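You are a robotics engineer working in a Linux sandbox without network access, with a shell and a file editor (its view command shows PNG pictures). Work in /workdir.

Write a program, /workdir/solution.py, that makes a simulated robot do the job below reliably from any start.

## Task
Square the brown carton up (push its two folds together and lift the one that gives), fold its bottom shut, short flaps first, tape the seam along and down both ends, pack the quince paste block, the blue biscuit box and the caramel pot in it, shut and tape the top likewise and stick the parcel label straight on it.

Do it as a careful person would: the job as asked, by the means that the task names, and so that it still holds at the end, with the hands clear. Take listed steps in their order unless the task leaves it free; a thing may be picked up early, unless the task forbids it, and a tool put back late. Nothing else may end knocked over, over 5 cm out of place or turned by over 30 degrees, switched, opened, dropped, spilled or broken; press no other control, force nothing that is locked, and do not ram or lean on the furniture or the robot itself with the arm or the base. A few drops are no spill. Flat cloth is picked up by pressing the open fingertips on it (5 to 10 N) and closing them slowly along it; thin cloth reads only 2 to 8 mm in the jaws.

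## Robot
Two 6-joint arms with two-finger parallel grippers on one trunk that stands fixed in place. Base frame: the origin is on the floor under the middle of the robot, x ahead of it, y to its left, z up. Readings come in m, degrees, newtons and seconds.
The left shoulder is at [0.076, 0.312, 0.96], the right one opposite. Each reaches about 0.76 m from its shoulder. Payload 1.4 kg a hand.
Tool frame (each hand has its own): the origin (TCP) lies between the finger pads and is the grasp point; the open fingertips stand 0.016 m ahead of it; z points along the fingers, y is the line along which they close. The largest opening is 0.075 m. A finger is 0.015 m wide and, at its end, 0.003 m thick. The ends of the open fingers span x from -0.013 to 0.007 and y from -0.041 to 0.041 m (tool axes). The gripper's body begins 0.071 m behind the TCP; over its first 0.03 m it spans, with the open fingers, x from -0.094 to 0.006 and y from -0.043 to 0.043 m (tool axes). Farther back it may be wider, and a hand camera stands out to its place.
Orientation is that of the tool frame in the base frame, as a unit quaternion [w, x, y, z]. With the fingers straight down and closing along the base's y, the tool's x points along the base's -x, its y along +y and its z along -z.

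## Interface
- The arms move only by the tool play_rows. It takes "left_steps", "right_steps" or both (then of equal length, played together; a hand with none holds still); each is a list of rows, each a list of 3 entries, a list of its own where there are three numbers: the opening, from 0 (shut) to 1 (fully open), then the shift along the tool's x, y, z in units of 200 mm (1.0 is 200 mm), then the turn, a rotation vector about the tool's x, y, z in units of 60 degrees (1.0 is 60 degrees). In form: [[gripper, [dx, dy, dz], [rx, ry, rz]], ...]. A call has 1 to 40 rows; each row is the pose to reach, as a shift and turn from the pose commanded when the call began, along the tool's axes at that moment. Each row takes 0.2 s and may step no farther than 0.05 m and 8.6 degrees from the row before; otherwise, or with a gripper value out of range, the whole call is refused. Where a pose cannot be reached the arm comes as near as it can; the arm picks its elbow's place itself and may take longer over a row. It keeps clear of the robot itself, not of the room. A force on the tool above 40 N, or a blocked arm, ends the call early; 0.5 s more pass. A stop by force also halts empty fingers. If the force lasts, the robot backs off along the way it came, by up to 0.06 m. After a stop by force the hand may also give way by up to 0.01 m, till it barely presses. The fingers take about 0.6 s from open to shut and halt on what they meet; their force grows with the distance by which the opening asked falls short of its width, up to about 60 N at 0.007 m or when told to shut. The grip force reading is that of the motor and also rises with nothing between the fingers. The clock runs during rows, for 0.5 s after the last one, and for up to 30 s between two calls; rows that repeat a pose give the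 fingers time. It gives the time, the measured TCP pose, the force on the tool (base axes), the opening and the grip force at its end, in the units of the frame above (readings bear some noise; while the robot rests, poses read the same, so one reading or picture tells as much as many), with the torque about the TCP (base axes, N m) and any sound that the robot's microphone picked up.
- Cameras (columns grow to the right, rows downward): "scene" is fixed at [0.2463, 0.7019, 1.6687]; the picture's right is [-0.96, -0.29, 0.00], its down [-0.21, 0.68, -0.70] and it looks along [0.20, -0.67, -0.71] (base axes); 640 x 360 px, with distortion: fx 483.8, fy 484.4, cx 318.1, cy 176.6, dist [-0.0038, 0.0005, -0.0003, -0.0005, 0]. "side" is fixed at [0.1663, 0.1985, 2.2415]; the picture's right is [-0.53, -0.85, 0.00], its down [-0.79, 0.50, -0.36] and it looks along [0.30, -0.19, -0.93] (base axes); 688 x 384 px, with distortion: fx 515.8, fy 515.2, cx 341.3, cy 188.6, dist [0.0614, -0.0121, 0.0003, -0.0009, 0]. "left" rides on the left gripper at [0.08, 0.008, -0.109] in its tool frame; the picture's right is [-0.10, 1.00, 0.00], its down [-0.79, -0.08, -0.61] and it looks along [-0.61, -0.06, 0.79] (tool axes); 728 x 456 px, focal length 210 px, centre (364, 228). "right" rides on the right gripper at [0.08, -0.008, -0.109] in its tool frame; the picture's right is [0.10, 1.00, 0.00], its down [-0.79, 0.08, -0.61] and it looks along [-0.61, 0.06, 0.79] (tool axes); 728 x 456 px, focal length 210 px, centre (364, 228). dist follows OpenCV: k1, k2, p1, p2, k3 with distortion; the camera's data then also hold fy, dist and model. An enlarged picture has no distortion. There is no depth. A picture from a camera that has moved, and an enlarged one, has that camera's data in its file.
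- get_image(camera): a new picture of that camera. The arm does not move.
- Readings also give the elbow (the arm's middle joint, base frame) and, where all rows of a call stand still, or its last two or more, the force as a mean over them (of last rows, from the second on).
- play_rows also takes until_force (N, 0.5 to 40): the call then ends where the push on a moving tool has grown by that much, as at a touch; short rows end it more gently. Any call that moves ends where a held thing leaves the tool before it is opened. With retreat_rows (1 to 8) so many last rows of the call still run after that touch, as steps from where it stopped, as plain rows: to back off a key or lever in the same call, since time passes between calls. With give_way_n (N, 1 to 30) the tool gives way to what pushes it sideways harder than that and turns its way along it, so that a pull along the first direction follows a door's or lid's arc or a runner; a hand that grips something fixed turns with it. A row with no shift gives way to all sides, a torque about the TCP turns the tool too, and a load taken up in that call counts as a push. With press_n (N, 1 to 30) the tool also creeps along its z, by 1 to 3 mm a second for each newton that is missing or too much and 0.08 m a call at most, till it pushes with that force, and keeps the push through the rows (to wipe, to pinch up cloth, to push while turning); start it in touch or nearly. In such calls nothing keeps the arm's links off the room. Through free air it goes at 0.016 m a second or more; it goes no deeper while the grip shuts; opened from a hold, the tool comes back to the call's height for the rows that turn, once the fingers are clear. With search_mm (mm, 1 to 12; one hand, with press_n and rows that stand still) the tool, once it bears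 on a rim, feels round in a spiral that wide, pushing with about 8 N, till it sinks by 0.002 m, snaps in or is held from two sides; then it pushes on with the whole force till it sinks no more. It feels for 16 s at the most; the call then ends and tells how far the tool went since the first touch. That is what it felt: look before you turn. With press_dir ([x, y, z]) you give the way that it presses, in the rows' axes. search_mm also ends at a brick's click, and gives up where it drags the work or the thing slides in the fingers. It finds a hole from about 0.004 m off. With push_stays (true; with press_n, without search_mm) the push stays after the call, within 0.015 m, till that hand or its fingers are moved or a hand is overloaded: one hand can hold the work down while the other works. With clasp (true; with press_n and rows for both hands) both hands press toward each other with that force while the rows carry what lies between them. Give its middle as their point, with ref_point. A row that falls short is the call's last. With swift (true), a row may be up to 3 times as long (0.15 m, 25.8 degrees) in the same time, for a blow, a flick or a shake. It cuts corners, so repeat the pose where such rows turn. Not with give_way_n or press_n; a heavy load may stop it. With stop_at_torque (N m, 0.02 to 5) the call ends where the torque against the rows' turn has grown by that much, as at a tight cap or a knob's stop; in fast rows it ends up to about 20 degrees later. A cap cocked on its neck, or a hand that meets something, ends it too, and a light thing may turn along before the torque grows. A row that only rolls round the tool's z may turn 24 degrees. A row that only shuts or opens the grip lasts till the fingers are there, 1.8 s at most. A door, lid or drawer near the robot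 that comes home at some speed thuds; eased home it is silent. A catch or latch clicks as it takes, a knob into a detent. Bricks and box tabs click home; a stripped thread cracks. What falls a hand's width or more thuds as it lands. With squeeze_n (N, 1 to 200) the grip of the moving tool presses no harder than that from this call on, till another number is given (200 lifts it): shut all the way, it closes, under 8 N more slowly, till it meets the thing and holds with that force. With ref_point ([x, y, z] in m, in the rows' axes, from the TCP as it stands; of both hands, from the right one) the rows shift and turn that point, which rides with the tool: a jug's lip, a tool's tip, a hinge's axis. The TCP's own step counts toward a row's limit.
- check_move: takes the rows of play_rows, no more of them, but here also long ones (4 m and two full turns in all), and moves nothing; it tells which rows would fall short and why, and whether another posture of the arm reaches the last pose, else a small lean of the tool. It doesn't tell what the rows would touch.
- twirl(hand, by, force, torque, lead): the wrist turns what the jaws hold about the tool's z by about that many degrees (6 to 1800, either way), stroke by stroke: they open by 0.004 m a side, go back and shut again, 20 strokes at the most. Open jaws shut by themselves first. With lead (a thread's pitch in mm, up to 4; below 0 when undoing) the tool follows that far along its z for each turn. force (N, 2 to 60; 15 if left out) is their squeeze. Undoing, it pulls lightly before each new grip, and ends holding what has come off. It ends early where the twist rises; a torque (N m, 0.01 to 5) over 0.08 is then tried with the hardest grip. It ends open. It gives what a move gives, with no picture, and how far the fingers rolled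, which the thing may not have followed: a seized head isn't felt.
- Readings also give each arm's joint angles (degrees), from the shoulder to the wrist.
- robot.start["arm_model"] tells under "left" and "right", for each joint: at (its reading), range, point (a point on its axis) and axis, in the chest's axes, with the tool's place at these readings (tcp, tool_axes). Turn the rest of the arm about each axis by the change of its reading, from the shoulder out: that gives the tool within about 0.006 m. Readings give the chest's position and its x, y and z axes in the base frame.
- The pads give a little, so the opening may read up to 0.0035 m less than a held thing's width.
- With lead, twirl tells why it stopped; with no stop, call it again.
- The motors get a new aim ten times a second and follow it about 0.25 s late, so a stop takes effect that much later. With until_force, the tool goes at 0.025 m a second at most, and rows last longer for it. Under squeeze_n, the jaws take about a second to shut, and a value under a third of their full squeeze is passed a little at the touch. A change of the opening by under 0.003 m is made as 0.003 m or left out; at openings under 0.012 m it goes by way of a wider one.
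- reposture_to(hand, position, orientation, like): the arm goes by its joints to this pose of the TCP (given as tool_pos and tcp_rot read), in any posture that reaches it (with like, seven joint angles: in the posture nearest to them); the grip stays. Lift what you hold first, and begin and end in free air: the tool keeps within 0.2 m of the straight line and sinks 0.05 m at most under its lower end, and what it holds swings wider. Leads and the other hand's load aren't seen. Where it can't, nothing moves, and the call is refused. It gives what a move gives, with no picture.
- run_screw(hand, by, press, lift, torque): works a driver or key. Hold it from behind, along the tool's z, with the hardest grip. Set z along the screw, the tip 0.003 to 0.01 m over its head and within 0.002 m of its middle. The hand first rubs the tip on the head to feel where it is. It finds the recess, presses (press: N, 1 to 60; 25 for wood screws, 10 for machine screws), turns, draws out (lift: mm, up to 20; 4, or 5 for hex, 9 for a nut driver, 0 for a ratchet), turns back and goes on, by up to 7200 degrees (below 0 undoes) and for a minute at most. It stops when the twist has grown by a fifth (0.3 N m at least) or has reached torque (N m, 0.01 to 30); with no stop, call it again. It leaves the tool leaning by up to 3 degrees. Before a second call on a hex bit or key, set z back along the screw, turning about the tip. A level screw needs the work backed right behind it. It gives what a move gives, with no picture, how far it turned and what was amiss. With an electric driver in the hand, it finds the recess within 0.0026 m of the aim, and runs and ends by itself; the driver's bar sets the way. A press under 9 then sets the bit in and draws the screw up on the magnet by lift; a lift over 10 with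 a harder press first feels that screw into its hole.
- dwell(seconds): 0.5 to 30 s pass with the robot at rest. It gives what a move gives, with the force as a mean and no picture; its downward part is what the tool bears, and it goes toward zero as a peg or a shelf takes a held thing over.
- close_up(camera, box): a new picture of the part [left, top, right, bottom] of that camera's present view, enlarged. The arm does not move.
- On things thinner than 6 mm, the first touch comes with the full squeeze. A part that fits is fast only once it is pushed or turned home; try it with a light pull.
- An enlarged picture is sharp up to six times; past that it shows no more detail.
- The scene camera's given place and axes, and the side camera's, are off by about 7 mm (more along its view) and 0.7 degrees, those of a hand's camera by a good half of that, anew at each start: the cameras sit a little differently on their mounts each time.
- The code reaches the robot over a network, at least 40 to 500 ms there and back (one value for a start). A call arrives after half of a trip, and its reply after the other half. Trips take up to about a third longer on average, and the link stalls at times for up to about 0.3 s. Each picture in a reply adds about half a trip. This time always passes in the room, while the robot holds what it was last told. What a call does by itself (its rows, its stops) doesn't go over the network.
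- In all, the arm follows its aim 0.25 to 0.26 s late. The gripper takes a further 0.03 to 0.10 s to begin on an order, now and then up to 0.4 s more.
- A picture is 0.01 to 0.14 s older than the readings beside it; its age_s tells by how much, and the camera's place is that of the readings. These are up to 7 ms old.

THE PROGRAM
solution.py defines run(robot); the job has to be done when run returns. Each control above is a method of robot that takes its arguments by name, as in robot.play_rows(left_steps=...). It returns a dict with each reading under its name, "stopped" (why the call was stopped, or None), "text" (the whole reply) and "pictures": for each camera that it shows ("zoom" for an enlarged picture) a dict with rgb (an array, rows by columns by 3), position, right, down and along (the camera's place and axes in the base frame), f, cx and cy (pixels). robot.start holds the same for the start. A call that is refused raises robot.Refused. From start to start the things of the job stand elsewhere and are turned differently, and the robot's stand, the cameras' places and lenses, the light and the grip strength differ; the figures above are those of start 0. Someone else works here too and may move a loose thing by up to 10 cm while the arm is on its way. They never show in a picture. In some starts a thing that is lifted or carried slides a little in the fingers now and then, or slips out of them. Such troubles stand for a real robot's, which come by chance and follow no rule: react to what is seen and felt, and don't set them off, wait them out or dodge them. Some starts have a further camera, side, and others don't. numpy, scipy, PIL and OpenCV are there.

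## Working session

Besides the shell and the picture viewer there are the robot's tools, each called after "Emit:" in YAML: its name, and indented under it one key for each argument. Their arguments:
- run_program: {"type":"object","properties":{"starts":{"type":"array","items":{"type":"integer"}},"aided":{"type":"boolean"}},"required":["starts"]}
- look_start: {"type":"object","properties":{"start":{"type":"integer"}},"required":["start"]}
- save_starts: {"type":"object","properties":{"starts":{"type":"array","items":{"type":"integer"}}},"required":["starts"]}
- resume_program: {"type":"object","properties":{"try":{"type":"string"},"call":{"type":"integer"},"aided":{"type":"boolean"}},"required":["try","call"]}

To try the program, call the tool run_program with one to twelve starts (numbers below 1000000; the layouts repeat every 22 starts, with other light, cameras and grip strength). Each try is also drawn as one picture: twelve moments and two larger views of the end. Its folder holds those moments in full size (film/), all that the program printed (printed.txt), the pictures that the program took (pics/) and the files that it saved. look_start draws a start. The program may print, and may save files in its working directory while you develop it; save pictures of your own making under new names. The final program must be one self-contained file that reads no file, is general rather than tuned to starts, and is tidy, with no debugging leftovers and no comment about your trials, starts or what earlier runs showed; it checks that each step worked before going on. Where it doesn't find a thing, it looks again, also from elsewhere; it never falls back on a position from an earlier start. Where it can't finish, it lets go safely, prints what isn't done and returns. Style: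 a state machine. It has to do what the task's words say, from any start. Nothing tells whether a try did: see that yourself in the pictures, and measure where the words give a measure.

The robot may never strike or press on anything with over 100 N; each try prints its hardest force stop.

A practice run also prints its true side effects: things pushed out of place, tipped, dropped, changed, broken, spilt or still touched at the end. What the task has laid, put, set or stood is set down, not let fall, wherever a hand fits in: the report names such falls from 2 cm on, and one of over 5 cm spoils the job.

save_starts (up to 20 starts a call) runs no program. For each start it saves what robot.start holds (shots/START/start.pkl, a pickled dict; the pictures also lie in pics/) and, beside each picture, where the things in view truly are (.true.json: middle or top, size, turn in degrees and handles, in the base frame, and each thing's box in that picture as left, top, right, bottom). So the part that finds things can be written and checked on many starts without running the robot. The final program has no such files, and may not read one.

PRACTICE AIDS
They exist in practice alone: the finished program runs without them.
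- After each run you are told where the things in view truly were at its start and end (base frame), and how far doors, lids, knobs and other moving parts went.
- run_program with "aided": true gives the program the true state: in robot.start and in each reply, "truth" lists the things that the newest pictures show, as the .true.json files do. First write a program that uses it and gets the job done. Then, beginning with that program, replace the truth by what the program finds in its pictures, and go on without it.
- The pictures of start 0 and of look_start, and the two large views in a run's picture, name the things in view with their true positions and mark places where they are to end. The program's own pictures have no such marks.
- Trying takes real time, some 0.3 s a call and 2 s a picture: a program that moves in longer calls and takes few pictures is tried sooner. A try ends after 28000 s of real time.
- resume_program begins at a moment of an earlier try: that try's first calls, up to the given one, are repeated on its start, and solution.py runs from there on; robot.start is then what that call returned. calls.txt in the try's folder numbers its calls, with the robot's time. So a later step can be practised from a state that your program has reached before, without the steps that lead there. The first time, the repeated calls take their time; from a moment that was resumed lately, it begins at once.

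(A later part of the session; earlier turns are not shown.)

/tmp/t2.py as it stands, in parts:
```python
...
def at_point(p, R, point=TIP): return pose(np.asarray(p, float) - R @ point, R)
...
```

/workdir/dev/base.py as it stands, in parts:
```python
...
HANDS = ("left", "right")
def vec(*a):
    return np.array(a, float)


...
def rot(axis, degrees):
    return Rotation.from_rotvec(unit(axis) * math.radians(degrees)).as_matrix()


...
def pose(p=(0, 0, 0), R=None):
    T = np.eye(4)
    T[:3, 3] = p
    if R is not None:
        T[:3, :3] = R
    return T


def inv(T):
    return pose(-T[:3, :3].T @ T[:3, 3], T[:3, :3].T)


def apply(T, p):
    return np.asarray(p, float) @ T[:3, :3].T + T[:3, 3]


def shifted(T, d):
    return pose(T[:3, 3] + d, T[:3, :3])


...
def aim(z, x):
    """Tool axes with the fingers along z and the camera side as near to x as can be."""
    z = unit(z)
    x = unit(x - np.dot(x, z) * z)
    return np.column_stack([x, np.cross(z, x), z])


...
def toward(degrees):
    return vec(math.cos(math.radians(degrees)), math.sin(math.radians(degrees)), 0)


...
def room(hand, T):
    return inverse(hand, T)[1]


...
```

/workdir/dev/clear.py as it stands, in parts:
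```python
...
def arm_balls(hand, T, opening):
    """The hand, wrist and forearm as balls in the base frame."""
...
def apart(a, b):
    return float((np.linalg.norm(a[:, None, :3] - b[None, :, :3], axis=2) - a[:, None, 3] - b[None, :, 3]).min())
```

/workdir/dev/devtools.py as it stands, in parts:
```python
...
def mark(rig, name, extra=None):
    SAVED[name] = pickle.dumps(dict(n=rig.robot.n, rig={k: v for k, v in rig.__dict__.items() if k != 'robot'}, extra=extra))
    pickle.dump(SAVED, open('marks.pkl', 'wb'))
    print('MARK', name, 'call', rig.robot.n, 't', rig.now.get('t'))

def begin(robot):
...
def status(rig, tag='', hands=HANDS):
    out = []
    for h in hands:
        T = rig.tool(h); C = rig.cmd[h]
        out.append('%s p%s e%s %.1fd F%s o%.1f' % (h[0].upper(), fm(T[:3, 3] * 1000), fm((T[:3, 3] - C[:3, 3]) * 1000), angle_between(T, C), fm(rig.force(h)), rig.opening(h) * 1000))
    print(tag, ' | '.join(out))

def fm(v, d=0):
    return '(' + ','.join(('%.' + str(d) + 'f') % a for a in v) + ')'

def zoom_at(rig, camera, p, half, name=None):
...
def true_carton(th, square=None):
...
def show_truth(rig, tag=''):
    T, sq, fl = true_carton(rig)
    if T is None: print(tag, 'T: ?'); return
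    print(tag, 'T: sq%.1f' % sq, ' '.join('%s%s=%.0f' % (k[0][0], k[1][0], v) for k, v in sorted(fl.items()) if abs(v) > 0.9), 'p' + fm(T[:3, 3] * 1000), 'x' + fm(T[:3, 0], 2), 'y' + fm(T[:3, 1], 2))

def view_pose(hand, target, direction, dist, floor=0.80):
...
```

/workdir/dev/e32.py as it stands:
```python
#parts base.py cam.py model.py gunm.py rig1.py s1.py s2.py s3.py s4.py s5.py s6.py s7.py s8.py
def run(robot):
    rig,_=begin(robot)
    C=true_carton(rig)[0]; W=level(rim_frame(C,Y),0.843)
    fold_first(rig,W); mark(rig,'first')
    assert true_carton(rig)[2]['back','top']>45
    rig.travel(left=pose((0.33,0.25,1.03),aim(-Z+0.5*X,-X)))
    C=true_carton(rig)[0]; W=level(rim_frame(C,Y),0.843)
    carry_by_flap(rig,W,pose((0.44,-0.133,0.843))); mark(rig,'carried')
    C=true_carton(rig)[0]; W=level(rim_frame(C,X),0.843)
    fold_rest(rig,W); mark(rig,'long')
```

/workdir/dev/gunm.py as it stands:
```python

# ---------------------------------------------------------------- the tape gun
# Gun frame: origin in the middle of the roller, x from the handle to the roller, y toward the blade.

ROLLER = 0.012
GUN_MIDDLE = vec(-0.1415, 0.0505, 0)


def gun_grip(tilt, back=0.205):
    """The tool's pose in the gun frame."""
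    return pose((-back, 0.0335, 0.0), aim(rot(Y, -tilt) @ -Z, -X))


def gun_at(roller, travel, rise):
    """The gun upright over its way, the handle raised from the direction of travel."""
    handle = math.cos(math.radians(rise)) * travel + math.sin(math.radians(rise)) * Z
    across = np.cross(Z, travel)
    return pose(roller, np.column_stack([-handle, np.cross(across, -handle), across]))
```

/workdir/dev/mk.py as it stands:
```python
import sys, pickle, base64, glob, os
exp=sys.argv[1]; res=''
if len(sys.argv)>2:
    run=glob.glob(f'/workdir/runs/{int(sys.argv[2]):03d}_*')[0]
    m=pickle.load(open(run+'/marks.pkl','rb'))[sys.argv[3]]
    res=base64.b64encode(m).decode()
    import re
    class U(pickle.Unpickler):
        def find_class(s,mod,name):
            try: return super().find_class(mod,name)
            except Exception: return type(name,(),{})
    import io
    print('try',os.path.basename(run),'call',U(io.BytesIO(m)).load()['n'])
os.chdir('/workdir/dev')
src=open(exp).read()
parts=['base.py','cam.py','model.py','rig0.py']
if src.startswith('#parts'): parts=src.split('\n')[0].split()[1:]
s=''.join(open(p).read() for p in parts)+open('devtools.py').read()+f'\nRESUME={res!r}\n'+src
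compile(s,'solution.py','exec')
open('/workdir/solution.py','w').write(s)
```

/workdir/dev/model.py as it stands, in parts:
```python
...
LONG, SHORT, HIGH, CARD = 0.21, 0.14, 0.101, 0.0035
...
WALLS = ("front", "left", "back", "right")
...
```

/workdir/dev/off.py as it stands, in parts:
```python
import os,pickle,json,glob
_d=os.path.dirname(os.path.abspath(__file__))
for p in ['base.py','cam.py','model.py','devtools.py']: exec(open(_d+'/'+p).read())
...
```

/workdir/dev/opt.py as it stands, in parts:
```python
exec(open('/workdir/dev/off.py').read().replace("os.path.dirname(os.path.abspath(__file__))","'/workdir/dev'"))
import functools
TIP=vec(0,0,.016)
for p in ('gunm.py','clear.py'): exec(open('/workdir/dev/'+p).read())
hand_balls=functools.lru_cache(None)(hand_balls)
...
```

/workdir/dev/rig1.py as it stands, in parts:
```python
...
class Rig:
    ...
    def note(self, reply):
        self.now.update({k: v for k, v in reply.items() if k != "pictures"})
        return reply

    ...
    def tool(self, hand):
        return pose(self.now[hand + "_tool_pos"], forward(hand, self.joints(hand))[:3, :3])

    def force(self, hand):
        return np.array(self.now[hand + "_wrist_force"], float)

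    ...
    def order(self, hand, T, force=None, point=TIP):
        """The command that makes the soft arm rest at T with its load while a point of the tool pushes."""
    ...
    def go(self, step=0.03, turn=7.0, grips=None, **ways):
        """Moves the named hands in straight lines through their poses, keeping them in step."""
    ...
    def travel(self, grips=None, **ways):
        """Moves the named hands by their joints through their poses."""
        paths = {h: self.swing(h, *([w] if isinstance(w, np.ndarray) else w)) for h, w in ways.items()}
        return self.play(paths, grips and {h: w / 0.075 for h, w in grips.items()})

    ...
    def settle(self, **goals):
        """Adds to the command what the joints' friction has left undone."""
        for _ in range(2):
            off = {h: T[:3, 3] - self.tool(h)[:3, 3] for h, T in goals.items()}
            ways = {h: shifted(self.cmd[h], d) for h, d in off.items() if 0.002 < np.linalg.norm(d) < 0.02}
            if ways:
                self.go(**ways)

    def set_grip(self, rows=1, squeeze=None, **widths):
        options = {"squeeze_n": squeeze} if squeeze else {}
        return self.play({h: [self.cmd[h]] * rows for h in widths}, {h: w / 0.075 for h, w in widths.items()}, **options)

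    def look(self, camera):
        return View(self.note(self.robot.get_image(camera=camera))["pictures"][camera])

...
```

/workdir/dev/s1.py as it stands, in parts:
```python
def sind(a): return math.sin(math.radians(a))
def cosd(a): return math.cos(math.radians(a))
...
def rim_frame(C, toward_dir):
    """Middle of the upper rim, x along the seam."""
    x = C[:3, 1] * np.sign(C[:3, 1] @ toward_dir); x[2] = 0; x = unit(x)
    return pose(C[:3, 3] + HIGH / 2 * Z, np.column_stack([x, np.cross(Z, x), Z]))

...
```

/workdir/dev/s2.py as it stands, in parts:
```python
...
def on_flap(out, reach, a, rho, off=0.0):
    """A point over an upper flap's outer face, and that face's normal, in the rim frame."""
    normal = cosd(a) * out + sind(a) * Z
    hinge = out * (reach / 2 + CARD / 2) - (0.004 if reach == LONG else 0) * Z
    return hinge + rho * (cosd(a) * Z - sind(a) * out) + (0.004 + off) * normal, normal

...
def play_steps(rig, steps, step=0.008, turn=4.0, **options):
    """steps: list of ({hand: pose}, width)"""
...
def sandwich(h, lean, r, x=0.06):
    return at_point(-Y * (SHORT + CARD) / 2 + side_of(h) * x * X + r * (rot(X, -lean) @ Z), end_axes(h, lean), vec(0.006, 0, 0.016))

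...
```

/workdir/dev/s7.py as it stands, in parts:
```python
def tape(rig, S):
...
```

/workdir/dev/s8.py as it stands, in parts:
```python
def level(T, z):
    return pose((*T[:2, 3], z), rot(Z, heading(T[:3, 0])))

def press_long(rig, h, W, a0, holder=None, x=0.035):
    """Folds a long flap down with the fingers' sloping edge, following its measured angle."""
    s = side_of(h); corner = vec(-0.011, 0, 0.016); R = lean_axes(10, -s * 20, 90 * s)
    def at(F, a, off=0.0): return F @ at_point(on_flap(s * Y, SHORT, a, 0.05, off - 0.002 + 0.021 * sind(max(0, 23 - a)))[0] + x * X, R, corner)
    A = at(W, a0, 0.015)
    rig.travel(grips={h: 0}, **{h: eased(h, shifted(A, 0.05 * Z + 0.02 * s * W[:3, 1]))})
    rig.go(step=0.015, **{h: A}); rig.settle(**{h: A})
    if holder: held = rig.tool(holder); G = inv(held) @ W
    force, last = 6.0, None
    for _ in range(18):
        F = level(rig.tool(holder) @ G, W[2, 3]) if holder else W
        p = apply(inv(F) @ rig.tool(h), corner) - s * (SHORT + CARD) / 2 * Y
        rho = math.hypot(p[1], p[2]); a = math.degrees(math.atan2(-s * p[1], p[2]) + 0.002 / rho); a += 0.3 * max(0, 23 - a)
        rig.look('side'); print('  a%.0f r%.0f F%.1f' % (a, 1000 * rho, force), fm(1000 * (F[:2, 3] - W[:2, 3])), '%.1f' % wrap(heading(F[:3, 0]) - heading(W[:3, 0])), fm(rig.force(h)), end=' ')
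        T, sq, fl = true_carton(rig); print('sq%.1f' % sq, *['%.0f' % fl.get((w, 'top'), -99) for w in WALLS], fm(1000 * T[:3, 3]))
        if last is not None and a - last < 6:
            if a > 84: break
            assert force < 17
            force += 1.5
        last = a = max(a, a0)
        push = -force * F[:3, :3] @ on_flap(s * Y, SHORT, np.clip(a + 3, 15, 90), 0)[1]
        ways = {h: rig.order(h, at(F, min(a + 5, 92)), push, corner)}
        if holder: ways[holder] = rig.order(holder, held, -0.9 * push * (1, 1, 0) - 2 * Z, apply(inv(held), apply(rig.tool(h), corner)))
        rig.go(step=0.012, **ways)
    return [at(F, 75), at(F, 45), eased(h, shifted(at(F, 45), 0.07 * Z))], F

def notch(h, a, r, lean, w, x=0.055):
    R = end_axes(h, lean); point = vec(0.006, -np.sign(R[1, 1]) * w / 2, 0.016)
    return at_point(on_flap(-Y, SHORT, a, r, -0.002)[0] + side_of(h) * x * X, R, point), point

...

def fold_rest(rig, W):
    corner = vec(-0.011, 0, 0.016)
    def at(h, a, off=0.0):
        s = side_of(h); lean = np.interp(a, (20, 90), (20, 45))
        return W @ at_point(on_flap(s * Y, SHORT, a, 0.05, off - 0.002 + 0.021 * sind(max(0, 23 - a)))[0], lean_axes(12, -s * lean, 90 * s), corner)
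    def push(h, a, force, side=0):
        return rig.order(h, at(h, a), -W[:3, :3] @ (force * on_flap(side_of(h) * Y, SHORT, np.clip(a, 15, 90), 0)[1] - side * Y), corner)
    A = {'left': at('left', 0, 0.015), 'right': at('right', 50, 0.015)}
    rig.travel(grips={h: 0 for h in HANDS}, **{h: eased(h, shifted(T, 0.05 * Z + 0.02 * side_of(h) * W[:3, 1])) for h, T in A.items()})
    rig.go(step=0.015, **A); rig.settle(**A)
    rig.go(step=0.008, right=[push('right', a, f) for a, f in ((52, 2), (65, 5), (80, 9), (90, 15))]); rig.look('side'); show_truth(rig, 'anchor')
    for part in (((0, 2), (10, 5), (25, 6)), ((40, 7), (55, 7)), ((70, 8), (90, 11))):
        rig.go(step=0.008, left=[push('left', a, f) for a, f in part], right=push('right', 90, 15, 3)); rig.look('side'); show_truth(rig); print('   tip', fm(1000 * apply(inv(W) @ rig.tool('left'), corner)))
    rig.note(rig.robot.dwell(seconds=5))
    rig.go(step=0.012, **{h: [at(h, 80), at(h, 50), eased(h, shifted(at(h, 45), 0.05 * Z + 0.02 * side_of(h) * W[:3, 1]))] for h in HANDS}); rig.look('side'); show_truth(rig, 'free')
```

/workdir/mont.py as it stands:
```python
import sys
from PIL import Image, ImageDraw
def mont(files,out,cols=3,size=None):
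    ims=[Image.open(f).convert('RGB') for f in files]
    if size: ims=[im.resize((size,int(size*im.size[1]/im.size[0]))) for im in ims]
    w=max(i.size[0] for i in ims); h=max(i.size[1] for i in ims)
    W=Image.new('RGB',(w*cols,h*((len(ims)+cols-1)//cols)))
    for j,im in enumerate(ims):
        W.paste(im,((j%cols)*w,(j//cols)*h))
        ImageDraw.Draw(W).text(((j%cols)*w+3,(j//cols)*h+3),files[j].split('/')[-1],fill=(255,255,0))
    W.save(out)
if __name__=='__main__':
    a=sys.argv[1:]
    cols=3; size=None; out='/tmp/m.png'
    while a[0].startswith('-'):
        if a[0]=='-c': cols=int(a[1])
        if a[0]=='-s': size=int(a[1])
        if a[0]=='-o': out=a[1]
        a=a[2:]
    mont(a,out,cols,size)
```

Emit:
resume_program:
  try: "044_start13"
  call: 272
  aided: true

```text
start 13: the program crashed; ended at 509 s after 11 calls; force stops 0; side effects: none; picture: runs/047_start13/film.png
truly, at the start (base frame, m): brown carton middle [0.475, -0.08, 0.742], turned -90.0 degrees; quince paste block middle [0.361, 0.182, 0.758], turned -178.0 degrees; brown carton inside top [0.43, -0.08, 0.813], turned -90.0 degrees; blue biscuit box middle [0.61, 0.275, 0.761], turned -114.0 degrees; caramel pot middle [0.45, 0.358, 0.764], turned 125.0 degrees; parcel label middle [0.665, 0.11, 0.815], turned -90.0 degrees; brown carton front bottom flap middle [0.389, -0.08, 0.742], turned to 0.0 degrees (shut 90.0, open 0.0); brown carton left bottom flap middle [0.393, -0.045, 0.748], turned to 0.0 degrees (shut 90.0, open 0.0); brown carton back bottom flap middle [0.389, -0.22, 0.751], turned to 0.0 degrees (shut 90.0, open 0.0); brown carton right bottom flap middle [0.393, -0.255, 0.744], turned to -0.0 degrees (shut 90.0, open 0.0);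 brown carton left wall middle [0.475, -0.045, 0.748], turned to 2.0 degrees (shut 90.0, open 0.0); brown carton back wall middle [0.475, -0.22, 0.751], turned to 178.0 degrees (shut 90.0, open 0.0); brown carton right wall middle [0.475, -0.255, 0.744], turned to 2.0 degrees (shut 90.0, open 0.0); brown carton left top flap middle [0.557, -0.045, 0.748], turned to 0.0 degrees (shut 90.0, open 0.0); brown carton front top flap middle [0.561, -0.08, 0.742], turned to 0.0 degrees (shut 90.0, open 0.0); brown carton back top flap middle [0.561, -0.22, 0.751], turned to 0.0 degrees (shut 90.0, open 0.0)
truly, at the end (base frame, m): brown carton middle [0.317, -0.053, 0.792], turned 90.0 degrees; quince paste block middle [0.39, -0.028, 0.806], turned 96.0 degrees; brown carton inside top [0.389, -0.053, 0.748], turned 90.0 degrees; blue biscuit box middle [0.388, -0.018, 0.768], turned 96.0 degrees; caramel pot middle [0.388, -0.129, 0.771], turned -11.0 degrees; parcel label middle [0.665, 0.11, 0.815], turned -90.0 degrees; brown carton back top flap middle [0.45, -0.059, 0.877], turned to 16.2 degrees (shut 90.0, open 0.0); brown carton right top flap middle [0.387, 0.017, 0.851], turned to 71.1 degrees (shut 90.0, open 0.0); brown carton left top flap middle [0.39, -0.127, 0.841], turned to 87.5 degrees (shut 90.0, open 0.0); brown carton front top flap middle [0.316, -0.053, 0.879], turned to -1.4 degrees (shut 90.0, open 0.0); brown carton back wall middle [0.46, -0.059, 0.792], turned to 87.6 degrees (shut 90.0, open 0.0); brown carton left wall middle [0.389, -0.163, 0.792], turned to 92.4 degrees (shut 90.0, open 0.0); brown carton right wall middle [0.389, 0.051, 0.792], turned to 92.4 degrees (shut 90.0, open 0.0); brown carton left bottom flap middle [0.39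, -0.127, 0.745], turned to 89.7 degrees (shut 90.0, open 0.0); brown carton right bottom flap middle [0.387, 0.015, 0.745], turned to 89.7 degrees (shut 90.0, open 0.0); brown carton back bottom flap middle [0.425, -0.059, 0.742], turned to 90.0 degrees (shut 90.0, open 0.0)
truly, parts that move: brown carton front bottom flap turns from 90 (shut) to 0 (open) degrees: 0 at the start, 0 to 90.1 on the way, 90.1 at the end; brown carton left bottom flap turns from 90 (shut) to 0 (open) degrees: 0 at the start, 0 to 89.8 on the way, 89.7 at the end; brown carton back bottom flap turns from 90 (shut) to 0 (open) degrees: 0 at the start, 0 to 90.1 on the way, 90 at the end; brown carton right bottom flap turns from 90 (shut) to 0 (open) degrees: -0 at the start, -0 to 89.8 on the way, 89.7 at the end; brown carton left wall turns from 90 (shut) to 0 (open) degrees: 2 at the start, 2 to 92.5 on the way, 92.4 at the end; brown carton back wall turns from 90 (shut) to 0 (open) degrees: 178 at the start, 87.5 to 178 on the way, 87.6 at the end; brown carton right wall turns from 90 (shut) to 0 (open) degrees: 2 at the start, 2 to 92.5 on the way, 92.4 at the end; brown carton left top flap turns from 90 (shut) to 0 (open) degrees: 0 at the start, -35.3 to 108 on the way, 87.5 at the end
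 T: sq92.5 bb=90 bt=37 fb=90 ft=-2 lb=90 lt=96 rb=90 rt=85 p(437,-54,792) x(0.00,0.00,1.00) y(-0.05,-1.00,0.00)
 T: sq92.5 bb=90 bt=32 ft=-2 lb=90 lt=88 rb=90 rt=81 p(408,-51,804) x(-0.17,0.01,0.99) y(-0.03,-1.00,0.00)
 T: sq92.5 bb=90 bt=18 ft=-2 lb=90 lt=88 rb=90 rt=73 p(391,-53,792) x(0.00,0.00,1.00) y(0.00,-1.00,0.00)
 T: sq92.5 bb=90 bt=18 ft=-2 lb=90 lt=88 rb=90 rt=84 p(391,-53,792) x(0.00,0.00,1.00) y(0.00,-1.00,0.00)
free T: sq92.4 bb=90 bt=16 ft=-1 lb=90 lt=88 rb=90 rt=71 p(389,-53,792) x(-0.00,0.00,1.00) y(0.00,-1.00,0.00)
MARK first call 283 t 508.7
Traceback (most recent call last):
  File "solution.py", line 994, in run
    assert true_carton(rig)[2]['back','top']>45
           ^^^^^^^^^^^^^^^^^^^^^^^^^^^^^^^^^^^^
AssertionError
```

```bash
cd /workdir/dev
python - <<'E'
s=open('s8.py').read()
a=s.index('def notch('); b=s.index('def fold_rest(')
s=s[:a]+'''def notch(a, r, lean, w, x=0.03):
    R = rot(X, -lean) @ aim((-1, 0, -1), X); point = vec(0.006, -np.sign(R[1, 1]) * w / 2, 0.016)
    return at_point(on_flap(-Y, SHORT, a, r, -0.002)[0] + x * X, R, point), point

def fold_first(rig, W):
    def long(h, lean, r, force, x=0.06): return rig.order(h, W @ sandwich(h, lean, r, x), -force * Z)
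    def press(a, lean, force, w=0.034): return rig.order('left', W @ notch(a, 0.05, lean, w)[0], -force * Z, notch(a, 0.05, lean, w)[1])
    def show(tag): rig.look('side'); show_truth(rig, tag)
    play_steps(rig, [({h: long(h, *k) for h in HANDS}, w) for *k, w in ((28, -0.006, 5, 0.035), (48, 0, 5, 0.016))]); show('lean')
    rig.go(step=0.008, right=long('right', 52, 0.004, 6), grips={'right': 0}, squeeze_n=25); rig.set_grip(right=0, rows=2); show('pinch'); status(rig, '', ['right'])
    rig.go(step=0.01, left=[long('left', 46, 0.022, 0, 0.065), long('left', 44, 0.04, 0, 0.135)], grips={'left': 0.02}); show('left off')
    A = shifted(press(46, 5, 0), 0.012 * Z)
    rig.go(step=0.02, left=[shifted(long('left', 30, 0.045, 0, 0.135), 0.04 * Z), shifted(A, 0.03 * Z), A], grips={'left': 0.034}); rig.settle(left=A)
    rig.go(step=0.008, left=[press(46, 5, 2), press(50, 5, 7)]); show('notch')
    rig.go(step=0.01, right=[long('right', 50, 0.022, 0, 0.065), long('right', 48, 0.04, 0, 0.135), shifted(long('right', 40, 0.045, 0, 0.14), 0.04 * Z)], grips={'right': 0.02}); show('right off')
    rig.go(step=0.008, left=[press(62, 3, 10), press(76, 0, 11), press(90, -6, 14)]); show('down')
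    rig.note(rig.robot.dwell(seconds=3))
    rig.go(step=0.012, left=[press(85, -4, 0), press(55, 0, 0), shifted(press(45, 0, 0), 0.06 * Z)]); show('free')

'''+s[b:]
open('s8.py','w').write(s)
E
python mk.py e32.py 44 short
```

```text
try 044_start13 call 272
```

Emit:
resume_program:
  try: "044_start13"
  call: 272
  aided: true

```text
start 13: the program ran to its end; ended at 570 s after 43 calls; force stops 0; side effects: none; picture: runs/048_start13/film.png
truly, at the start (base frame, m): brown carton middle [0.475, -0.08, 0.742], turned -90.0 degrees; quince paste block middle [0.361, 0.182, 0.758], turned -178.0 degrees; brown carton inside top [0.43, -0.08, 0.813], turned -90.0 degrees; blue biscuit box middle [0.61, 0.275, 0.761], turned -114.0 degrees; caramel pot middle [0.45, 0.358, 0.764], turned 125.0 degrees; parcel label middle [0.665, 0.11, 0.815], turned -90.0 degrees; brown carton front bottom flap middle [0.389, -0.08, 0.742], turned to 0.0 degrees (shut 90.0, open 0.0); brown carton left bottom flap middle [0.393, -0.045, 0.748], turned to 0.0 degrees (shut 90.0, open 0.0); brown carton back bottom flap middle [0.389, -0.22, 0.751], turned to 0.0 degrees (shut 90.0, open 0.0); brown carton right bottom flap middle [0.393, -0.255, 0.744], turned to -0.0 degrees (shut 90.0, open 0.0); brown carton left wall middle [0.475, -0.045, 0.748], turned to 2.0 degrees (shut 90.0, open 0.0); brown carton back wall middle [0.475, -0.22, 0.751], turned to 178.0 degrees (shut 90.0, open 0.0); brown carton right wall middle [0.475, -0.255, 0.744], turned to 2.0 degrees (shut 90.0, open 0.0); brown carton left top flap middle [0.557, -0.045, 0.748], turned to 0.0 degrees (shut 90.0, open 0.0); brown carton front top flap middle [0.561, -0.08, 0.742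], turned to 0.0 degrees (shut 90.0, open 0.0); brown carton back top flap middle [0.561, -0.22, 0.751], turned to 0.0 degrees (shut 90.0, open 0.0)
truly, at the end (base frame, m): brown carton middle [0.441, -0.092, 0.792], turned 2.0 degrees; quince paste block middle [0.468, -0.164, 0.807], turned 8.0 degrees; blue biscuit box middle [0.478, -0.161, 0.768], turned 8.0 degrees; parcel label middle [0.665, 0.11, 0.815], turned -90.0 degrees; brown carton front top flap middle [0.441, -0.096, 0.878], turned to 7.1 degrees (shut 90.0, open 0.0); brown carton back top flap middle [0.439, -0.207, 0.865], turned to 52.8 degrees (shut 90.0, open 0.0); brown carton left top flap middle [0.37, -0.168, 0.84], turned to 88.6 degrees (shut 90.0, open 0.0); brown carton right top flap middle [0.512, -0.159, 0.841], turned to 87.0 degrees (shut 90.0, open 0.0); brown carton back wall middle [0.44, -0.235, 0.792], turned to 87.5 degrees (shut 90.0, open 0.0); brown carton left wall middle [0.334, -0.168, 0.792], turned to 92.5 degrees (shut 90.0, open 0.0); brown carton right wall middle [0.548, -0.16, 0.792], turned to 92.5 degrees (shut 90.0, open 0.0); brown carton back bottom flap middle [0.439, -0.2, 0.742], turned to 90.0 degrees (shut 90.0, open 0.0); brown carton front bottom flap middle [0.443, -0.127, 0.742], turned to 90.0 degrees (shut 90.0, open 0.0); brown carton left bottom flap middle [0.37, -0.168, 0.745], turned to 89.7 degrees (shut 90.0, open 0.0); brown carton right bottom flap middle [0.512, -0.159, 0.745], turned to 89.7 degrees (shut 90.0, open 0.0); red tape gun middle [0.521, -0.448, 0.769], turned 7.0 degrees
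truly, parts that move: brown carton front bottom flap turns from 90 (shut) to 0 (open) degrees: 0 at the start, 0 to 90.1 on the way, 90 at the end; brown carton left bottom flap turns from 90 (shut) to 0 (open) degrees: 0 at the start, 0 to 89.8 on the way, 89.7 at the end; brown carton back bottom flap turns from 90 (shut) to 0 (open) degrees: 0 at the start, 0 to 90.1 on the way, 90 at the end; brown carton right bottom flap turns from 90 (shut) to 0 (open) degrees: -0 at the start, -0 to 89.8 on the way, 89.7 at the end; brown carton left wall turns from 90 (shut) to 0 (open) degrees: 2 at the start, 2 to 92.5 on the way, 92.5 at the end; brown carton back wall turns from 90 (shut) to 0 (open) degrees: 178 at the start, 87.5 to 178 on the way, 87.5 at the end; brown carton right wall turns from 90 (shut) to 0 (open) degrees: 2 at the start, 2 to 92.5 on the way, 92.5 at the end; brown carton left top flap turns from 90 (shut) to 0 (open) degrees: 0 at the start, 0 to 108 on the way, 88.6 at the end
lean T: sq92.5 bb=90 bt=30 fb=90 ft=-2 lb=90 lt=96 rb=90 rt=91 p(437,-54,792) x(0.00,0.00,1.00) y(-0.05,-1.00,0.00)
pinch T: sq92.5 bb=90 bt=50 fb=90 ft=-2 lb=90 lt=89 rb=90 rt=92 p(437,-54,792) x(0.00,-0.00,1.00) y(-0.05,-1.00,0.00)
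 R p(492,-128,853) e(25,8,43) 10.5d F(-0,-2,7) o3.0
left off T: sq92.5 bb=90 bt=50 fb=90 ft=-1 lb=90 lt=89 rb=90 rt=85 p(437,-54,792) x(0.00,0.00,1.00) y(-0.05,-1.00,0.00)
notch T: sq92.5 bb=90 bt=50 fb=90 ft=-1 lb=90 lt=89 rb=90 rt=85 p(437,-54,792) x(0.00,0.00,1.00) y(-0.05,-1.00,0.00)
right off T: sq92.5 bb=90 bt=50 fb=90 ft=-1 lb=90 lt=89 rb=90 rt=85 p(436,-54,792) x(0.00,0.00,1.00) y(-0.05,-1.00,0.00)
down T: sq92.5 bb=90 bt=90 fb=90 ft=-1 lb=90 lt=90 rb=90 rt=90 p(436,-54,792) x(0.00,-0.00,1.00) y(-0.05,-1.00,-0.00)
free T: sq92.5 bb=90 bt=49 fb=90 ft=-1 lb=90 lt=88 rb=90 rt=84 p(436,-54,792) x(0.00,0.00,1.00) y(-0.05,-1.00,0.00)
MARK first call 290 t 519.3
room [57, 57, 66]
pinched R p(364,-51,875) e(-0,-0,1) 0.3d F(-1,-1,0) o2.9
carried T: sq92.5 bb=90 bt=48 fb=90 ft=1 lb=90 lt=88 rb=90 rt=84 p(444,-134,792) x(0.00,-0.00,1.00) y(-1.00,-0.01,0.00)
MARK carried call 301 t 540.4
anchor T: sq92.5 bb=90 bt=90 fb=90 ft=1 lb=90 lt=90 rb=90 rt=90 p(444,-134,792) x(0.00,-0.00,1.00) y(-1.00,-0.01,0.00)
 T: sq92.4 bb=90 bt=90 fb=90 ft=19 lb=90 lt=90 rb=90 rt=90 p(444,-134,792) x(0.00,-0.00,1.00) y(-1.00,-0.01,0.00)
   tip (-1,61,43)
 T: sq92.4 bb=90 bt=90 fb=90 ft=19 lb=90 lt=90 rb=90 rt=90 p(444,-135,792) x(-0.00,0.00,1.00) y(-1.00,-0.01,-0.00)
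   tip (-4,72,8)
 T: sq92.5 bb=90 bt=90 fb=90 ft=10 lb=90 lt=90 rb=90 rt=90 p(444,-135,792) x(-0.00,0.00,1.00) y(-1.00,-0.01,-0.00)
   tip (14,75,-7)
free T: sq92.5 bb=90 bt=53 fb=90 ft=7 lb=90 lt=89 rb=90 rt=87 p(444,-164,792) x(-0.00,0.00,1.00) y(-1.00,-0.04,-0.00)
MARK long call 315 t 569.5
```

```bash
cd /workdir/dev
python - <<'E'
s=open('s8.py').read()
a=s.index("    for part in (((0, 2), (10, 5)"); b=s.index("    rig.note(rig.robot.dwell(seconds=5))")
s=s[:a]+'''    force, last = 6.0, None
    for _ in range(18):
        p = apply(inv(W) @ rig.tool('left'), corner) - (SHORT + CARD) / 2 * Y
        rho = math.hypot(p[1], p[2]); a = math.degrees(math.atan2(-p[1], p[2]) + 0.002 / rho); a += 0.3 * max(0, 23 - a)
        rig.look('side'); print('  a%.0f r%.0f F%.1f' % (a, 1000 * rho, force), fm(rig.force('left')), end=' ')
        T, sq, fl = true_carton(rig); print('sq%.1f' % sq, *['%.0f' % fl.get((w, 'top'), -99) for w in WALLS], fm(1000 * T[:3, 3]))
        if last is not None and a - last < 7:
            if a > 84: break
            assert force < 17
            force += 1.5
        last = a = max(a, 0)
        n = on_flap(Y, SHORT, np.clip(a - 3, 10, 90), 0)[1]
        rig.go(step=0.012, left=rig.order('left', at('left', min(a + 5, 92)), -force * W[:3, :3] @ n, corner), right=push('right', 90, 15, 3))
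'''+s[b:]
open('s8.py','w').write(s)
E
cat > e33.py <<'E'
#parts base.py cam.py model.py gunm.py rig1.py s1.py s2.py s3.py s4.py s5.py s6.py s7.py s8.py
def run(robot):
    rig,_=begin(robot)
    C=true_carton(rig)[0]; W=level(rim_frame(C,X),0.843)
    fold_rest(rig,W); mark(rig,'long')
E
python mk.py e33.py 48 carried
```

```text
try 048_start13 call 301
```

Emit:
resume_program:
  try: "048_start13"
  call: 301
  aided: true

```text
start 13: the program ran to its end; ended at 575 s after 29 calls; force stops 0; side effects: none; picture: runs/049_start13/film.png
truly, at the start (base frame, m): brown carton middle [0.475, -0.08, 0.742], turned -90.0 degrees; quince paste block middle [0.361, 0.182, 0.758], turned -178.0 degrees; brown carton inside top [0.43, -0.08, 0.813], turned -90.0 degrees; blue biscuit box middle [0.61, 0.275, 0.761], turned -114.0 degrees; caramel pot middle [0.45, 0.358, 0.764], turned 125.0 degrees; parcel label middle [0.665, 0.11, 0.815], turned -90.0 degrees; brown carton front bottom flap middle [0.389, -0.08, 0.742], turned to 0.0 degrees (shut 90.0, open 0.0); brown carton left bottom flap middle [0.393, -0.045, 0.748], turned to 0.0 degrees (shut 90.0, open 0.0); brown carton back bottom flap middle [0.389, -0.22, 0.751], turned to 0.0 degrees (shut 90.0, open 0.0); brown carton right bottom flap middle [0.393, -0.255, 0.744], turned to -0.0 degrees (shut 90.0, open 0.0); brown carton left wall middle [0.475, -0.045, 0.748], turned to 2.0 degrees (shut 90.0, open 0.0); brown carton back wall middle [0.475, -0.22, 0.751], turned to 178.0 degrees (shut 90.0, open 0.0); brown carton right wall middle [0.475, -0.255, 0.744], turned to 2.0 degrees (shut 90.0, open 0.0); brown carton left top flap middle [0.557, -0.045, 0.748],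 turned to 0.0 degrees (shut 90.0, open 0.0); brown carton front top flap middle [0.561, -0.08, 0.742], turned to 0.0 degrees (shut 90.0, open 0.0); brown carton back top flap middle [0.561, -0.22, 0.751], turned to 0.0 degrees (shut 90.0, open 0.0)
truly, at the end (base frame, m): brown carton middle [0.443, -0.063, 0.792], turned 1.0 degrees; quince paste block middle [0.469, -0.136, 0.807], turned 7.0 degrees; parcel label middle [0.665, 0.11, 0.815], turned -90.0 degrees; brown carton front top flap middle [0.444, -0.091, 0.865], turned to 52.0 degrees (shut 90.0, open 0.0); brown carton back top flap middle [0.439, -0.178, 0.865], turned to 52.8 degrees (shut 90.0, open 0.0); brown carton left top flap middle [0.37, -0.137, 0.84], turned to 88.6 degrees (shut 90.0, open 0.0); brown carton right top flap middle [0.512, -0.132, 0.84], turned to 88.6 degrees (shut 90.0, open 0.0); brown carton back wall middle [0.439, -0.206, 0.792], turned to 87.6 degrees (shut 90.0, open 0.0); brown carton left wall middle [0.334, -0.136, 0.792], turned to 92.4 degrees (shut 90.0, open 0.0); brown carton right wall middle [0.548, -0.133, 0.792], turned to 92.4 degrees (shut 90.0, open 0.0); brown carton front bottom flap middle [0.444, -0.098, 0.742], turned to 90.0 degrees (shut 90.0, open 0.0); brown carton right bottom flap middle [0.512, -0.132, 0.745], turned to 89.7 degrees (shut 90.0, open 0.0); red tape gun middle [0.521, -0.448, 0.769], turned 7.0 degrees; label feeder middle [0.691, 0.11, 0.777], turned -90.0 degrees; carton leaflet middle [0.879, -0.23, 0.873], turned -90.0 degrees
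truly, parts that move: brown carton front bottom flap turns from 90 (shut) to 0 (open) degrees: 0 at the start, 0 to 90.1 on the way, 90 at the end; brown carton left bottom flap turns from 90 (shut) to 0 (open) degrees: 0 at the start, 0 to 89.8 on the way, 89.7 at the end; brown carton back bottom flap turns from 90 (shut) to 0 (open) degrees: 0 at the start, 0 to 90.1 on the way, 90 at the end; brown carton right bottom flap turns from 90 (shut) to 0 (open) degrees: -0 at the start, -0 to 89.8 on the way, 89.7 at the end; brown carton left wall turns from 90 (shut) to 0 (open) degrees: 2 at the start, 2 to 92.5 on the way, 92.4 at the end; brown carton back wall turns from 90 (shut) to 0 (open) degrees: 178 at the start, 87.5 to 178 on the way, 87.6 at the end; brown carton right wall turns from 90 (shut) to 0 (open) degrees: 2 at the start, 2 to 92.5 on the way, 92.4 at the end; brown carton left top flap turns from 90 (shut) to 0 (open) degrees: 0 at the start, 0 to 108 on the way, 88.6 at the end
anchor T: sq92.5 bb=90 bt=90 fb=90 ft=1 lb=90 lt=90 rb=90 rt=90 p(444,-134,792) x(0.00,-0.00,1.00) y(-1.00,-0.01,0.00)
  a-11 r55 F6.0 (-0,-0,0) sq92.5 1 90 90 90 (444,-134,792)
  a14 r51 F6.0 (-4,7,-1) sq92.4 13 90 90 90 (444,-134,792)
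  a17 r56 F6.0 (3,2,4) sq92.4 18 90 90 90 (444,-135,792)
  a27 r56 F7.5 (-5,10,0) sq92.4 28 90 90 90 (444,-135,792)
  a40 r55 F7.5 (4,1,3) sq92.4 41 90 90 90 (444,-135,792)
  a51 r55 F7.5 (4,3,3) sq92.4 50 90 90 90 (444,-135,792)
  a59 r54 F7.5 (5,-1,5) sq92.4 58 90 90 90 (444,-135,792)
  a66 r53 F7.5 (1,2,6) sq92.4 65 90 90 90 (444,-135,792)
  a74 r53 F9.0 (-0,3,7) sq92.4 74 90 90 90 (444,-135,792)
  a85 r52 F9.0 (0,1,5) sq92.4 86 90 90 90 (444,-135,792)
  a89 r57 F9.0 (2,-2,9) sq92.4 90 90 90 90 (444,-135,792)
free T: sq92.4 bb=90 bt=53 fb=90 ft=52 lb=90 lt=89 rb=90 rt=89 p(444,-135,792) x(0.00,-0.00,1.00) y(-1.00,-0.01,0.00)
MARK long call 330 t 574.3
```

```bash
cd /workdir/dev
cat > e34.py <<'E'
#parts base.py cam.py model.py gunm.py rig1.py s1.py s2.py s3.py s4.py s5.py s6.py s7.py s8.py
def run(robot):
    rig,_=begin(robot)
    S=pose((0.521,-0.448,0.769),rot(Z,7))@pose(-GUN_MIDDLE)
    tape(rig,S); mark(rig,'taped')
    C=true_carton(rig)[0]; W=level(rim_frame(C,X),0.843)
    zoom_at(rig,'scene',W[:3,3],0.12,'top')
    p=vec(0.64,0.11,0.81)
    for n,d in (('la',(1,-0.3,-0.25)),('lb',(0.3,-1,-0.3)),('lc',(0.5,0,-1))):
        b=view_pose('left',p,vec(*d),0.2,0.8); print(b[0]); rig.travel(left=[shifted(b[1],0.05*Z),b[1]]); zoom_at(rig,'left',p,0.08,n)
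E
python mk.py e34.py 49 long
```

```text
try 049_start13 call 330
```

Emit:
resume_program:
  try: "049_start13"
  call: 330
  aided: true

```text
start 13: the program crashed; ended at 601 s after 12 calls; force stops 0; side effects: gal carton back top is still touched; gal gun is still touched; gal carton front top is still touched; picture: runs/050_start13/film.png
truly, at the start (base frame, m): brown carton middle [0.475, -0.08, 0.742], turned -90.0 degrees; quince paste block middle [0.361, 0.182, 0.758], turned -178.0 degrees; brown carton inside top [0.43, -0.08, 0.813], turned -90.0 degrees; blue biscuit box middle [0.61, 0.275, 0.761], turned -114.0 degrees; caramel pot middle [0.45, 0.358, 0.764], turned 125.0 degrees; parcel label middle [0.665, 0.11, 0.815], turned -90.0 degrees; brown carton front bottom flap middle [0.389, -0.08, 0.742], turned to 0.0 degrees (shut 90.0, open 0.0); brown carton left bottom flap middle [0.393, -0.045, 0.748], turned to 0.0 degrees (shut 90.0, open 0.0); brown carton back bottom flap middle [0.389, -0.22, 0.751], turned to 0.0 degrees (shut 90.0, open 0.0); brown carton right bottom flap middle [0.393, -0.255, 0.744], turned to -0.0 degrees (shut 90.0, open 0.0); brown carton left wall middle [0.475, -0.045, 0.748], turned to 2.0 degrees (shut 90.0, open 0.0); brown carton back wall middle [0.475, -0.22, 0.751], turned to 178.0 degrees (shut 90.0, open 0.0); brown carton right wall middle [0.475, -0.255, 0.744], turned to 2.0 degrees (shut 90.0, open 0.0); brown carton left top flap middle [0.557, -0.045, 0.748], turned to 0.0 degrees (shut 90.0, open 0.0); brown carton front top flap middle [0.561, -0.08, 0.742], turned to 0.0 degrees (shut 90.0, open 0.0); brown carton back top flap middle [0.561, -0.22, 0.751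], turned to 0.0 degrees (shut 90.0, open 0.0)
truly, at the end (base frame, m): brown carton middle [0.443, -0.056, 0.792], turned -1.0 degrees; quince paste block middle [0.465, -0.13, 0.807], turned 5.0 degrees; parcel label middle [0.665, 0.11, 0.815], turned -90.0 degrees; brown carton left top flap middle [0.367, -0.128, 0.84], turned to 88.9 degrees (shut 90.0, open 0.0); brown carton back top flap middle [0.434, -0.168, 0.859], turned to 62.6 degrees (shut 90.0, open 0.0); brown carton front top flap middle [0.442, -0.091, 0.853], turned to 74.6 degrees (shut 90.0, open 0.0); red tape gun middle [0.51, -0.289, 1.012], turned 4.0 degrees; brown carton left wall middle [0.331, -0.126, 0.792], turned to 92.4 degrees (shut 90.0, open 0.0); brown carton back wall middle [0.433, -0.2, 0.792], turned to 87.6 degrees (shut 90.0, open 0.0); brown carton right top flap middle [0.509, -0.128, 0.84], turned to 89.2 degrees (shut 90.0, open 0.0); brown carton right wall middle [0.545, -0.131, 0.792], turned to 92.4 degrees (shut 90.0, open 0.0); label feeder middle [0.691, 0.11, 0.777], turned -90.0 degrees
truly, parts that move: brown carton front bottom flap turns from 90 (shut) to 0 (open) degrees: 0 at the start, 0 to 90 on the way, 90 at the end; brown carton left bottom flap turns from 90 (shut) to 0 (open) degrees: 0 at the start, 0 to 89.7 on the way, 89.7 at the end; brown carton back bottom flap turns from 90 (shut) to 0 (open) degrees: 0 at the start, 0 to 90 on the way, 90 at the end; brown carton right bottom flap turns from 90 (shut) to 0 (open) degrees: -0 at the start, -0 to 89.7 on the way, 89.7 at the end; brown carton left wall turns from 90 (shut) to 0 (open) degrees: 2 at the start, 2 to 92.5 on the way, 92.4 at the end; brown carton back wall turns from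 90 (shut) to 0 (open) degrees: 178 at the start, 87.5 to 178 on the way, 87.6 at the end; brown carton right wall turns from 90 (shut) to 0 (open) degrees: 2 at the start, 2 to 92.5 on the way, 92.4 at the end; brown carton left top flap turns from 90 (shut) to 0 (open) degrees: 0 at the start, 0 to 90 on the way, 88.9 at the end
held T: sq92.4 bt=63 ft=75 lt=89 rb=90 rt=89 p(441,-128,792) x(0.00,-0.00,1.00) y(-1.00,0.02,0.00)
Traceback (most recent call last):
  File "solution.py", line 1008, in run
    tape(rig,S); mark(rig,'taped')
    ~~~~^^^^^^^
  File "solution.py", line 764, in tape
    assert min(fl['front', 'top'], fl['back', 'top']) > 85
           ^^^^^^^^^^^^^^^^^^^^^^^^^^^^^^^^^^^^^^^^^^^^^^^
AssertionError
```

```bash
cd /workdir && R=$(ls -d runs/* | tail -1); grep -c . $R/printed.txt; grep -o "heard.*" $R/printed.txt | tr '\n' ' '; head -8 $R/printed.txt | cut -c1-200; python mont.py -c 2 -s 728 $R/top.png $R/la.png $R/lb.png $R/lc.png
```

```text
13
held T: sq92.4 bt=63 ft=75 lt=89 rb=90 rt=89 p(441,-128,792) x(0.00,-0.00,1.00) y(-1.00,0.02,0.00)
Traceback (most recent call last):
  File "solution.py", line 1008, in run
    tape(rig,S); mark(rig,'taped')Traceback (most recent call last):
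  File "/workdir/mont.py", line 20, in <module>
    mont(a,out,cols,size)
    ~~~~^^^^^^^^^^^^^^^^^
  File "/workdir/mont.py", line 4, in mont
    ims=[Image.open(f).convert('RGB') for f in files]
         ~~~~~~~~~~^^^
FileNotFoundError: [Errno 2] No such file or directory: 'runs/050_start13/top.png'
```

View /tmp/m.png

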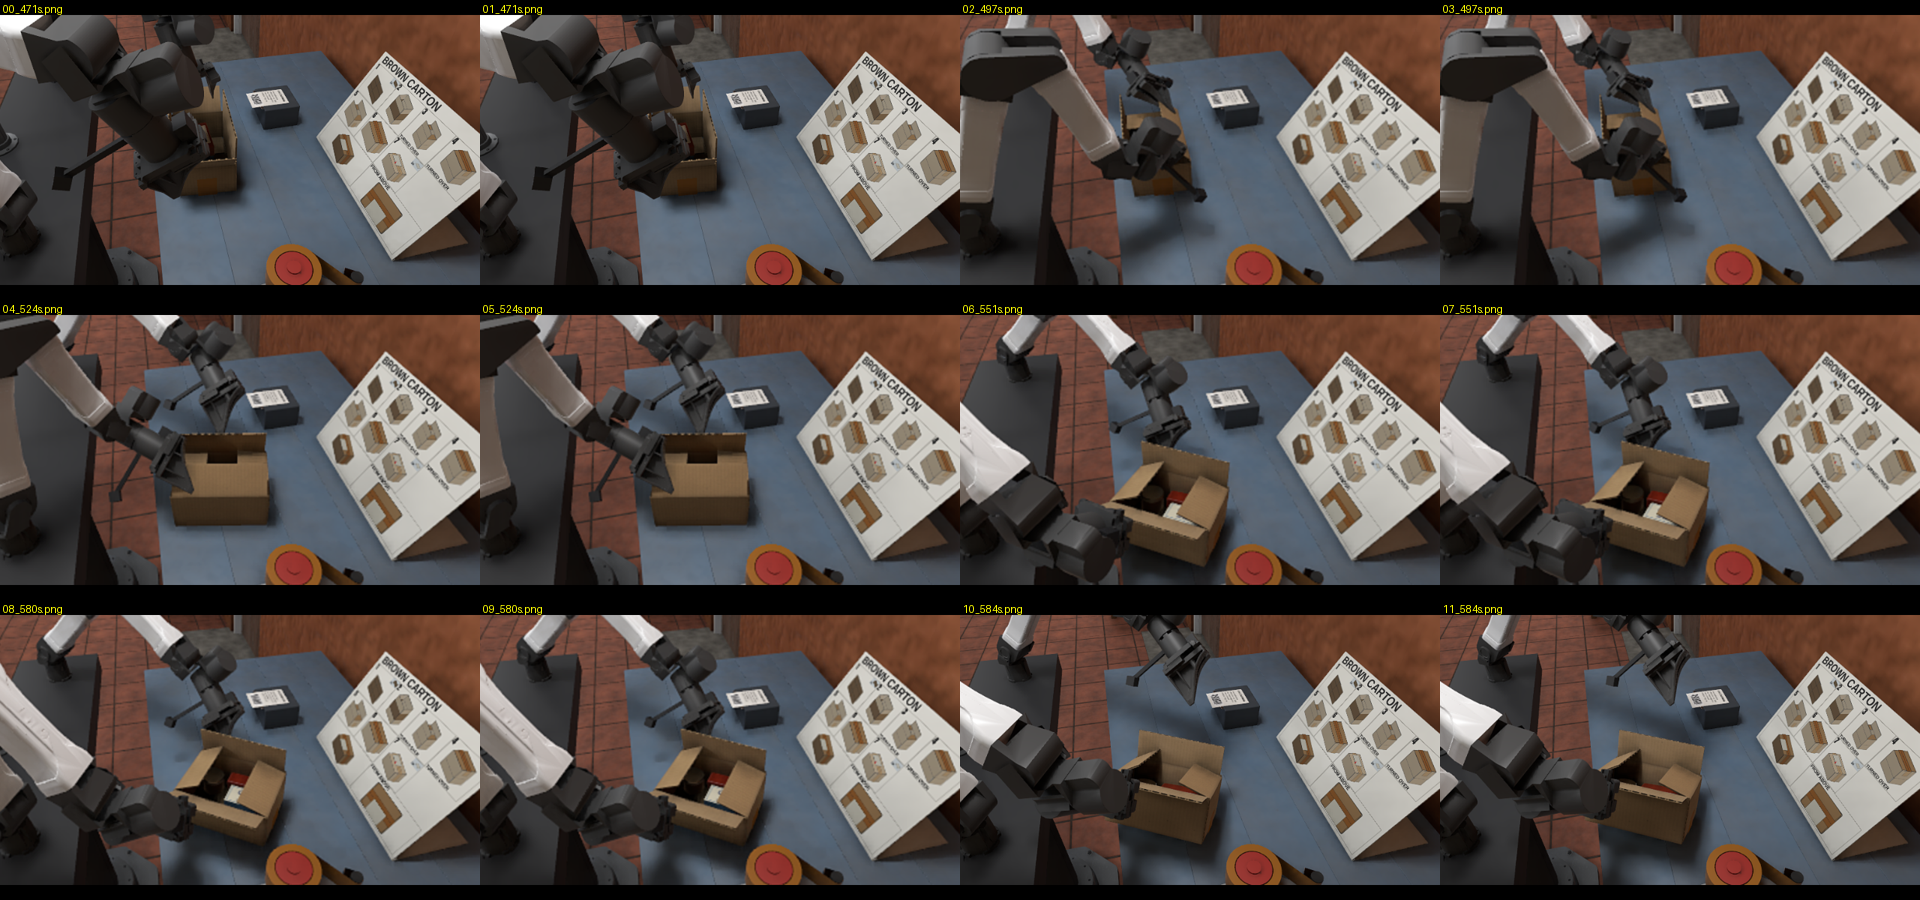

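```bash
cd /workdir/dev
cat > /tmp/a.py <<'E'
exec(open('/workdir/dev/off.py').read().replace("os.path.dirname(os.path.abspath(__file__))","'/workdir/dev'"))
for p in ('gunm.py','rig1.py','s1.py','s2.py','clear.py'): exec(open('/workdir/dev/'+p).read())
gb=np.array([(x,0.0335,0,0.017) for x in np.linspace(-0.28,-0.17,6)]+[(-0.109,0.058,0,0.06),(0,0,0,0.025),(-0.05,0.02,0,0.03)])
G=gun_grip(28,0.2); corner=vec(0.006,0,0.016)
for (x,y,h0) in ((0.44,-0.133,0),(0.46,-0.2,-12)):
  W=pose((x,y,0.843),rot(Z,h0)); print(x,y,h0)
  Ss=[W@gun_at((a,0,b),-X,r) for a,b,r in ((0.1205,-0.042,80),(0.12,0.022,78),(0.045,0.014,76))]
  print(' gun room',[round(room('right',S@G)) for S in Ss+[W@gun_at((a,0,b),-X,r) for a,b,r in ((-0.095,0.014,45),(-0.1205,-0.052,45),(-0.1205,-0.052,60))]])
  for hd in (0,-15,-25,-35):
    out=[]
    for pitch in (40,50,60):
        T=W@at_point((-0.06,0,0.002),aim(cosd(pitch)*toward(hd)-sind(pitch)*Z,-Z),corner); b=arm_balls('left',T,0.03)
        arm=min(apart(b,arm_balls('right',S@G,0.022)) for S in Ss); gun=min(apart(b,np.column_stack([apply(S,gb[:,:3]),gb[:,3]])) for S in Ss)
        out.append('p%d r%.0f/%.0f arm%.0f gun%.0f |'%(pitch,room('left',T),room('left',shifted(T,0.06*Z)),1000*arm,1000*gun))
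    print('  hd',hd,*out)
E
python /tmp/a.py
```

```text
0.44 -0.133 0
 gun room [24, 13, 26, 17, 1, 18]
  hd 0 p40 r45/43 arm86 gun70 | p50 r40/29 arm71 gun58 | p60 r26/7 arm41 gun35 |
  hd -15 p40 r54/54 arm99 gun66 | p50 r53/44 arm78 gun52 | p60 r36/23 arm45 gun30 |
  hd -25 p40 r62/62 arm94 gun63 | p50 r58/50 arm74 gun48 | p60 r41/29 arm46 gun26 |
  hd -35 p40 r71/70 arm89 gun61 | p50 r62/54 arm70 gun44 | p60 r44/33 arm44 gun23 |
0.46 -0.2 -12
 gun room [25, 20, 24, 14, -3, 15]
  hd 0 p40 r39/29 arm92 gun70 | p50 r18/-22 arm68 gun58 | p60 r-56/-101 arm53 gun35 |
  hd -15 p40 r52/44 arm99 gun66 | p50 r33/21 arm76 gun52 | p60 r-24/-69 arm44 gun30 |
  hd -25 p40 r57/50 arm94 gun63 | p50 r38/27 arm74 gun48 | p60 r3/-54 arm41 gun26 |
  hd -35 p40 r59/53 arm89 gun61 | p50 r41/31 arm70 gun44 | p60 r9/-46 arm39 gun23 |
```

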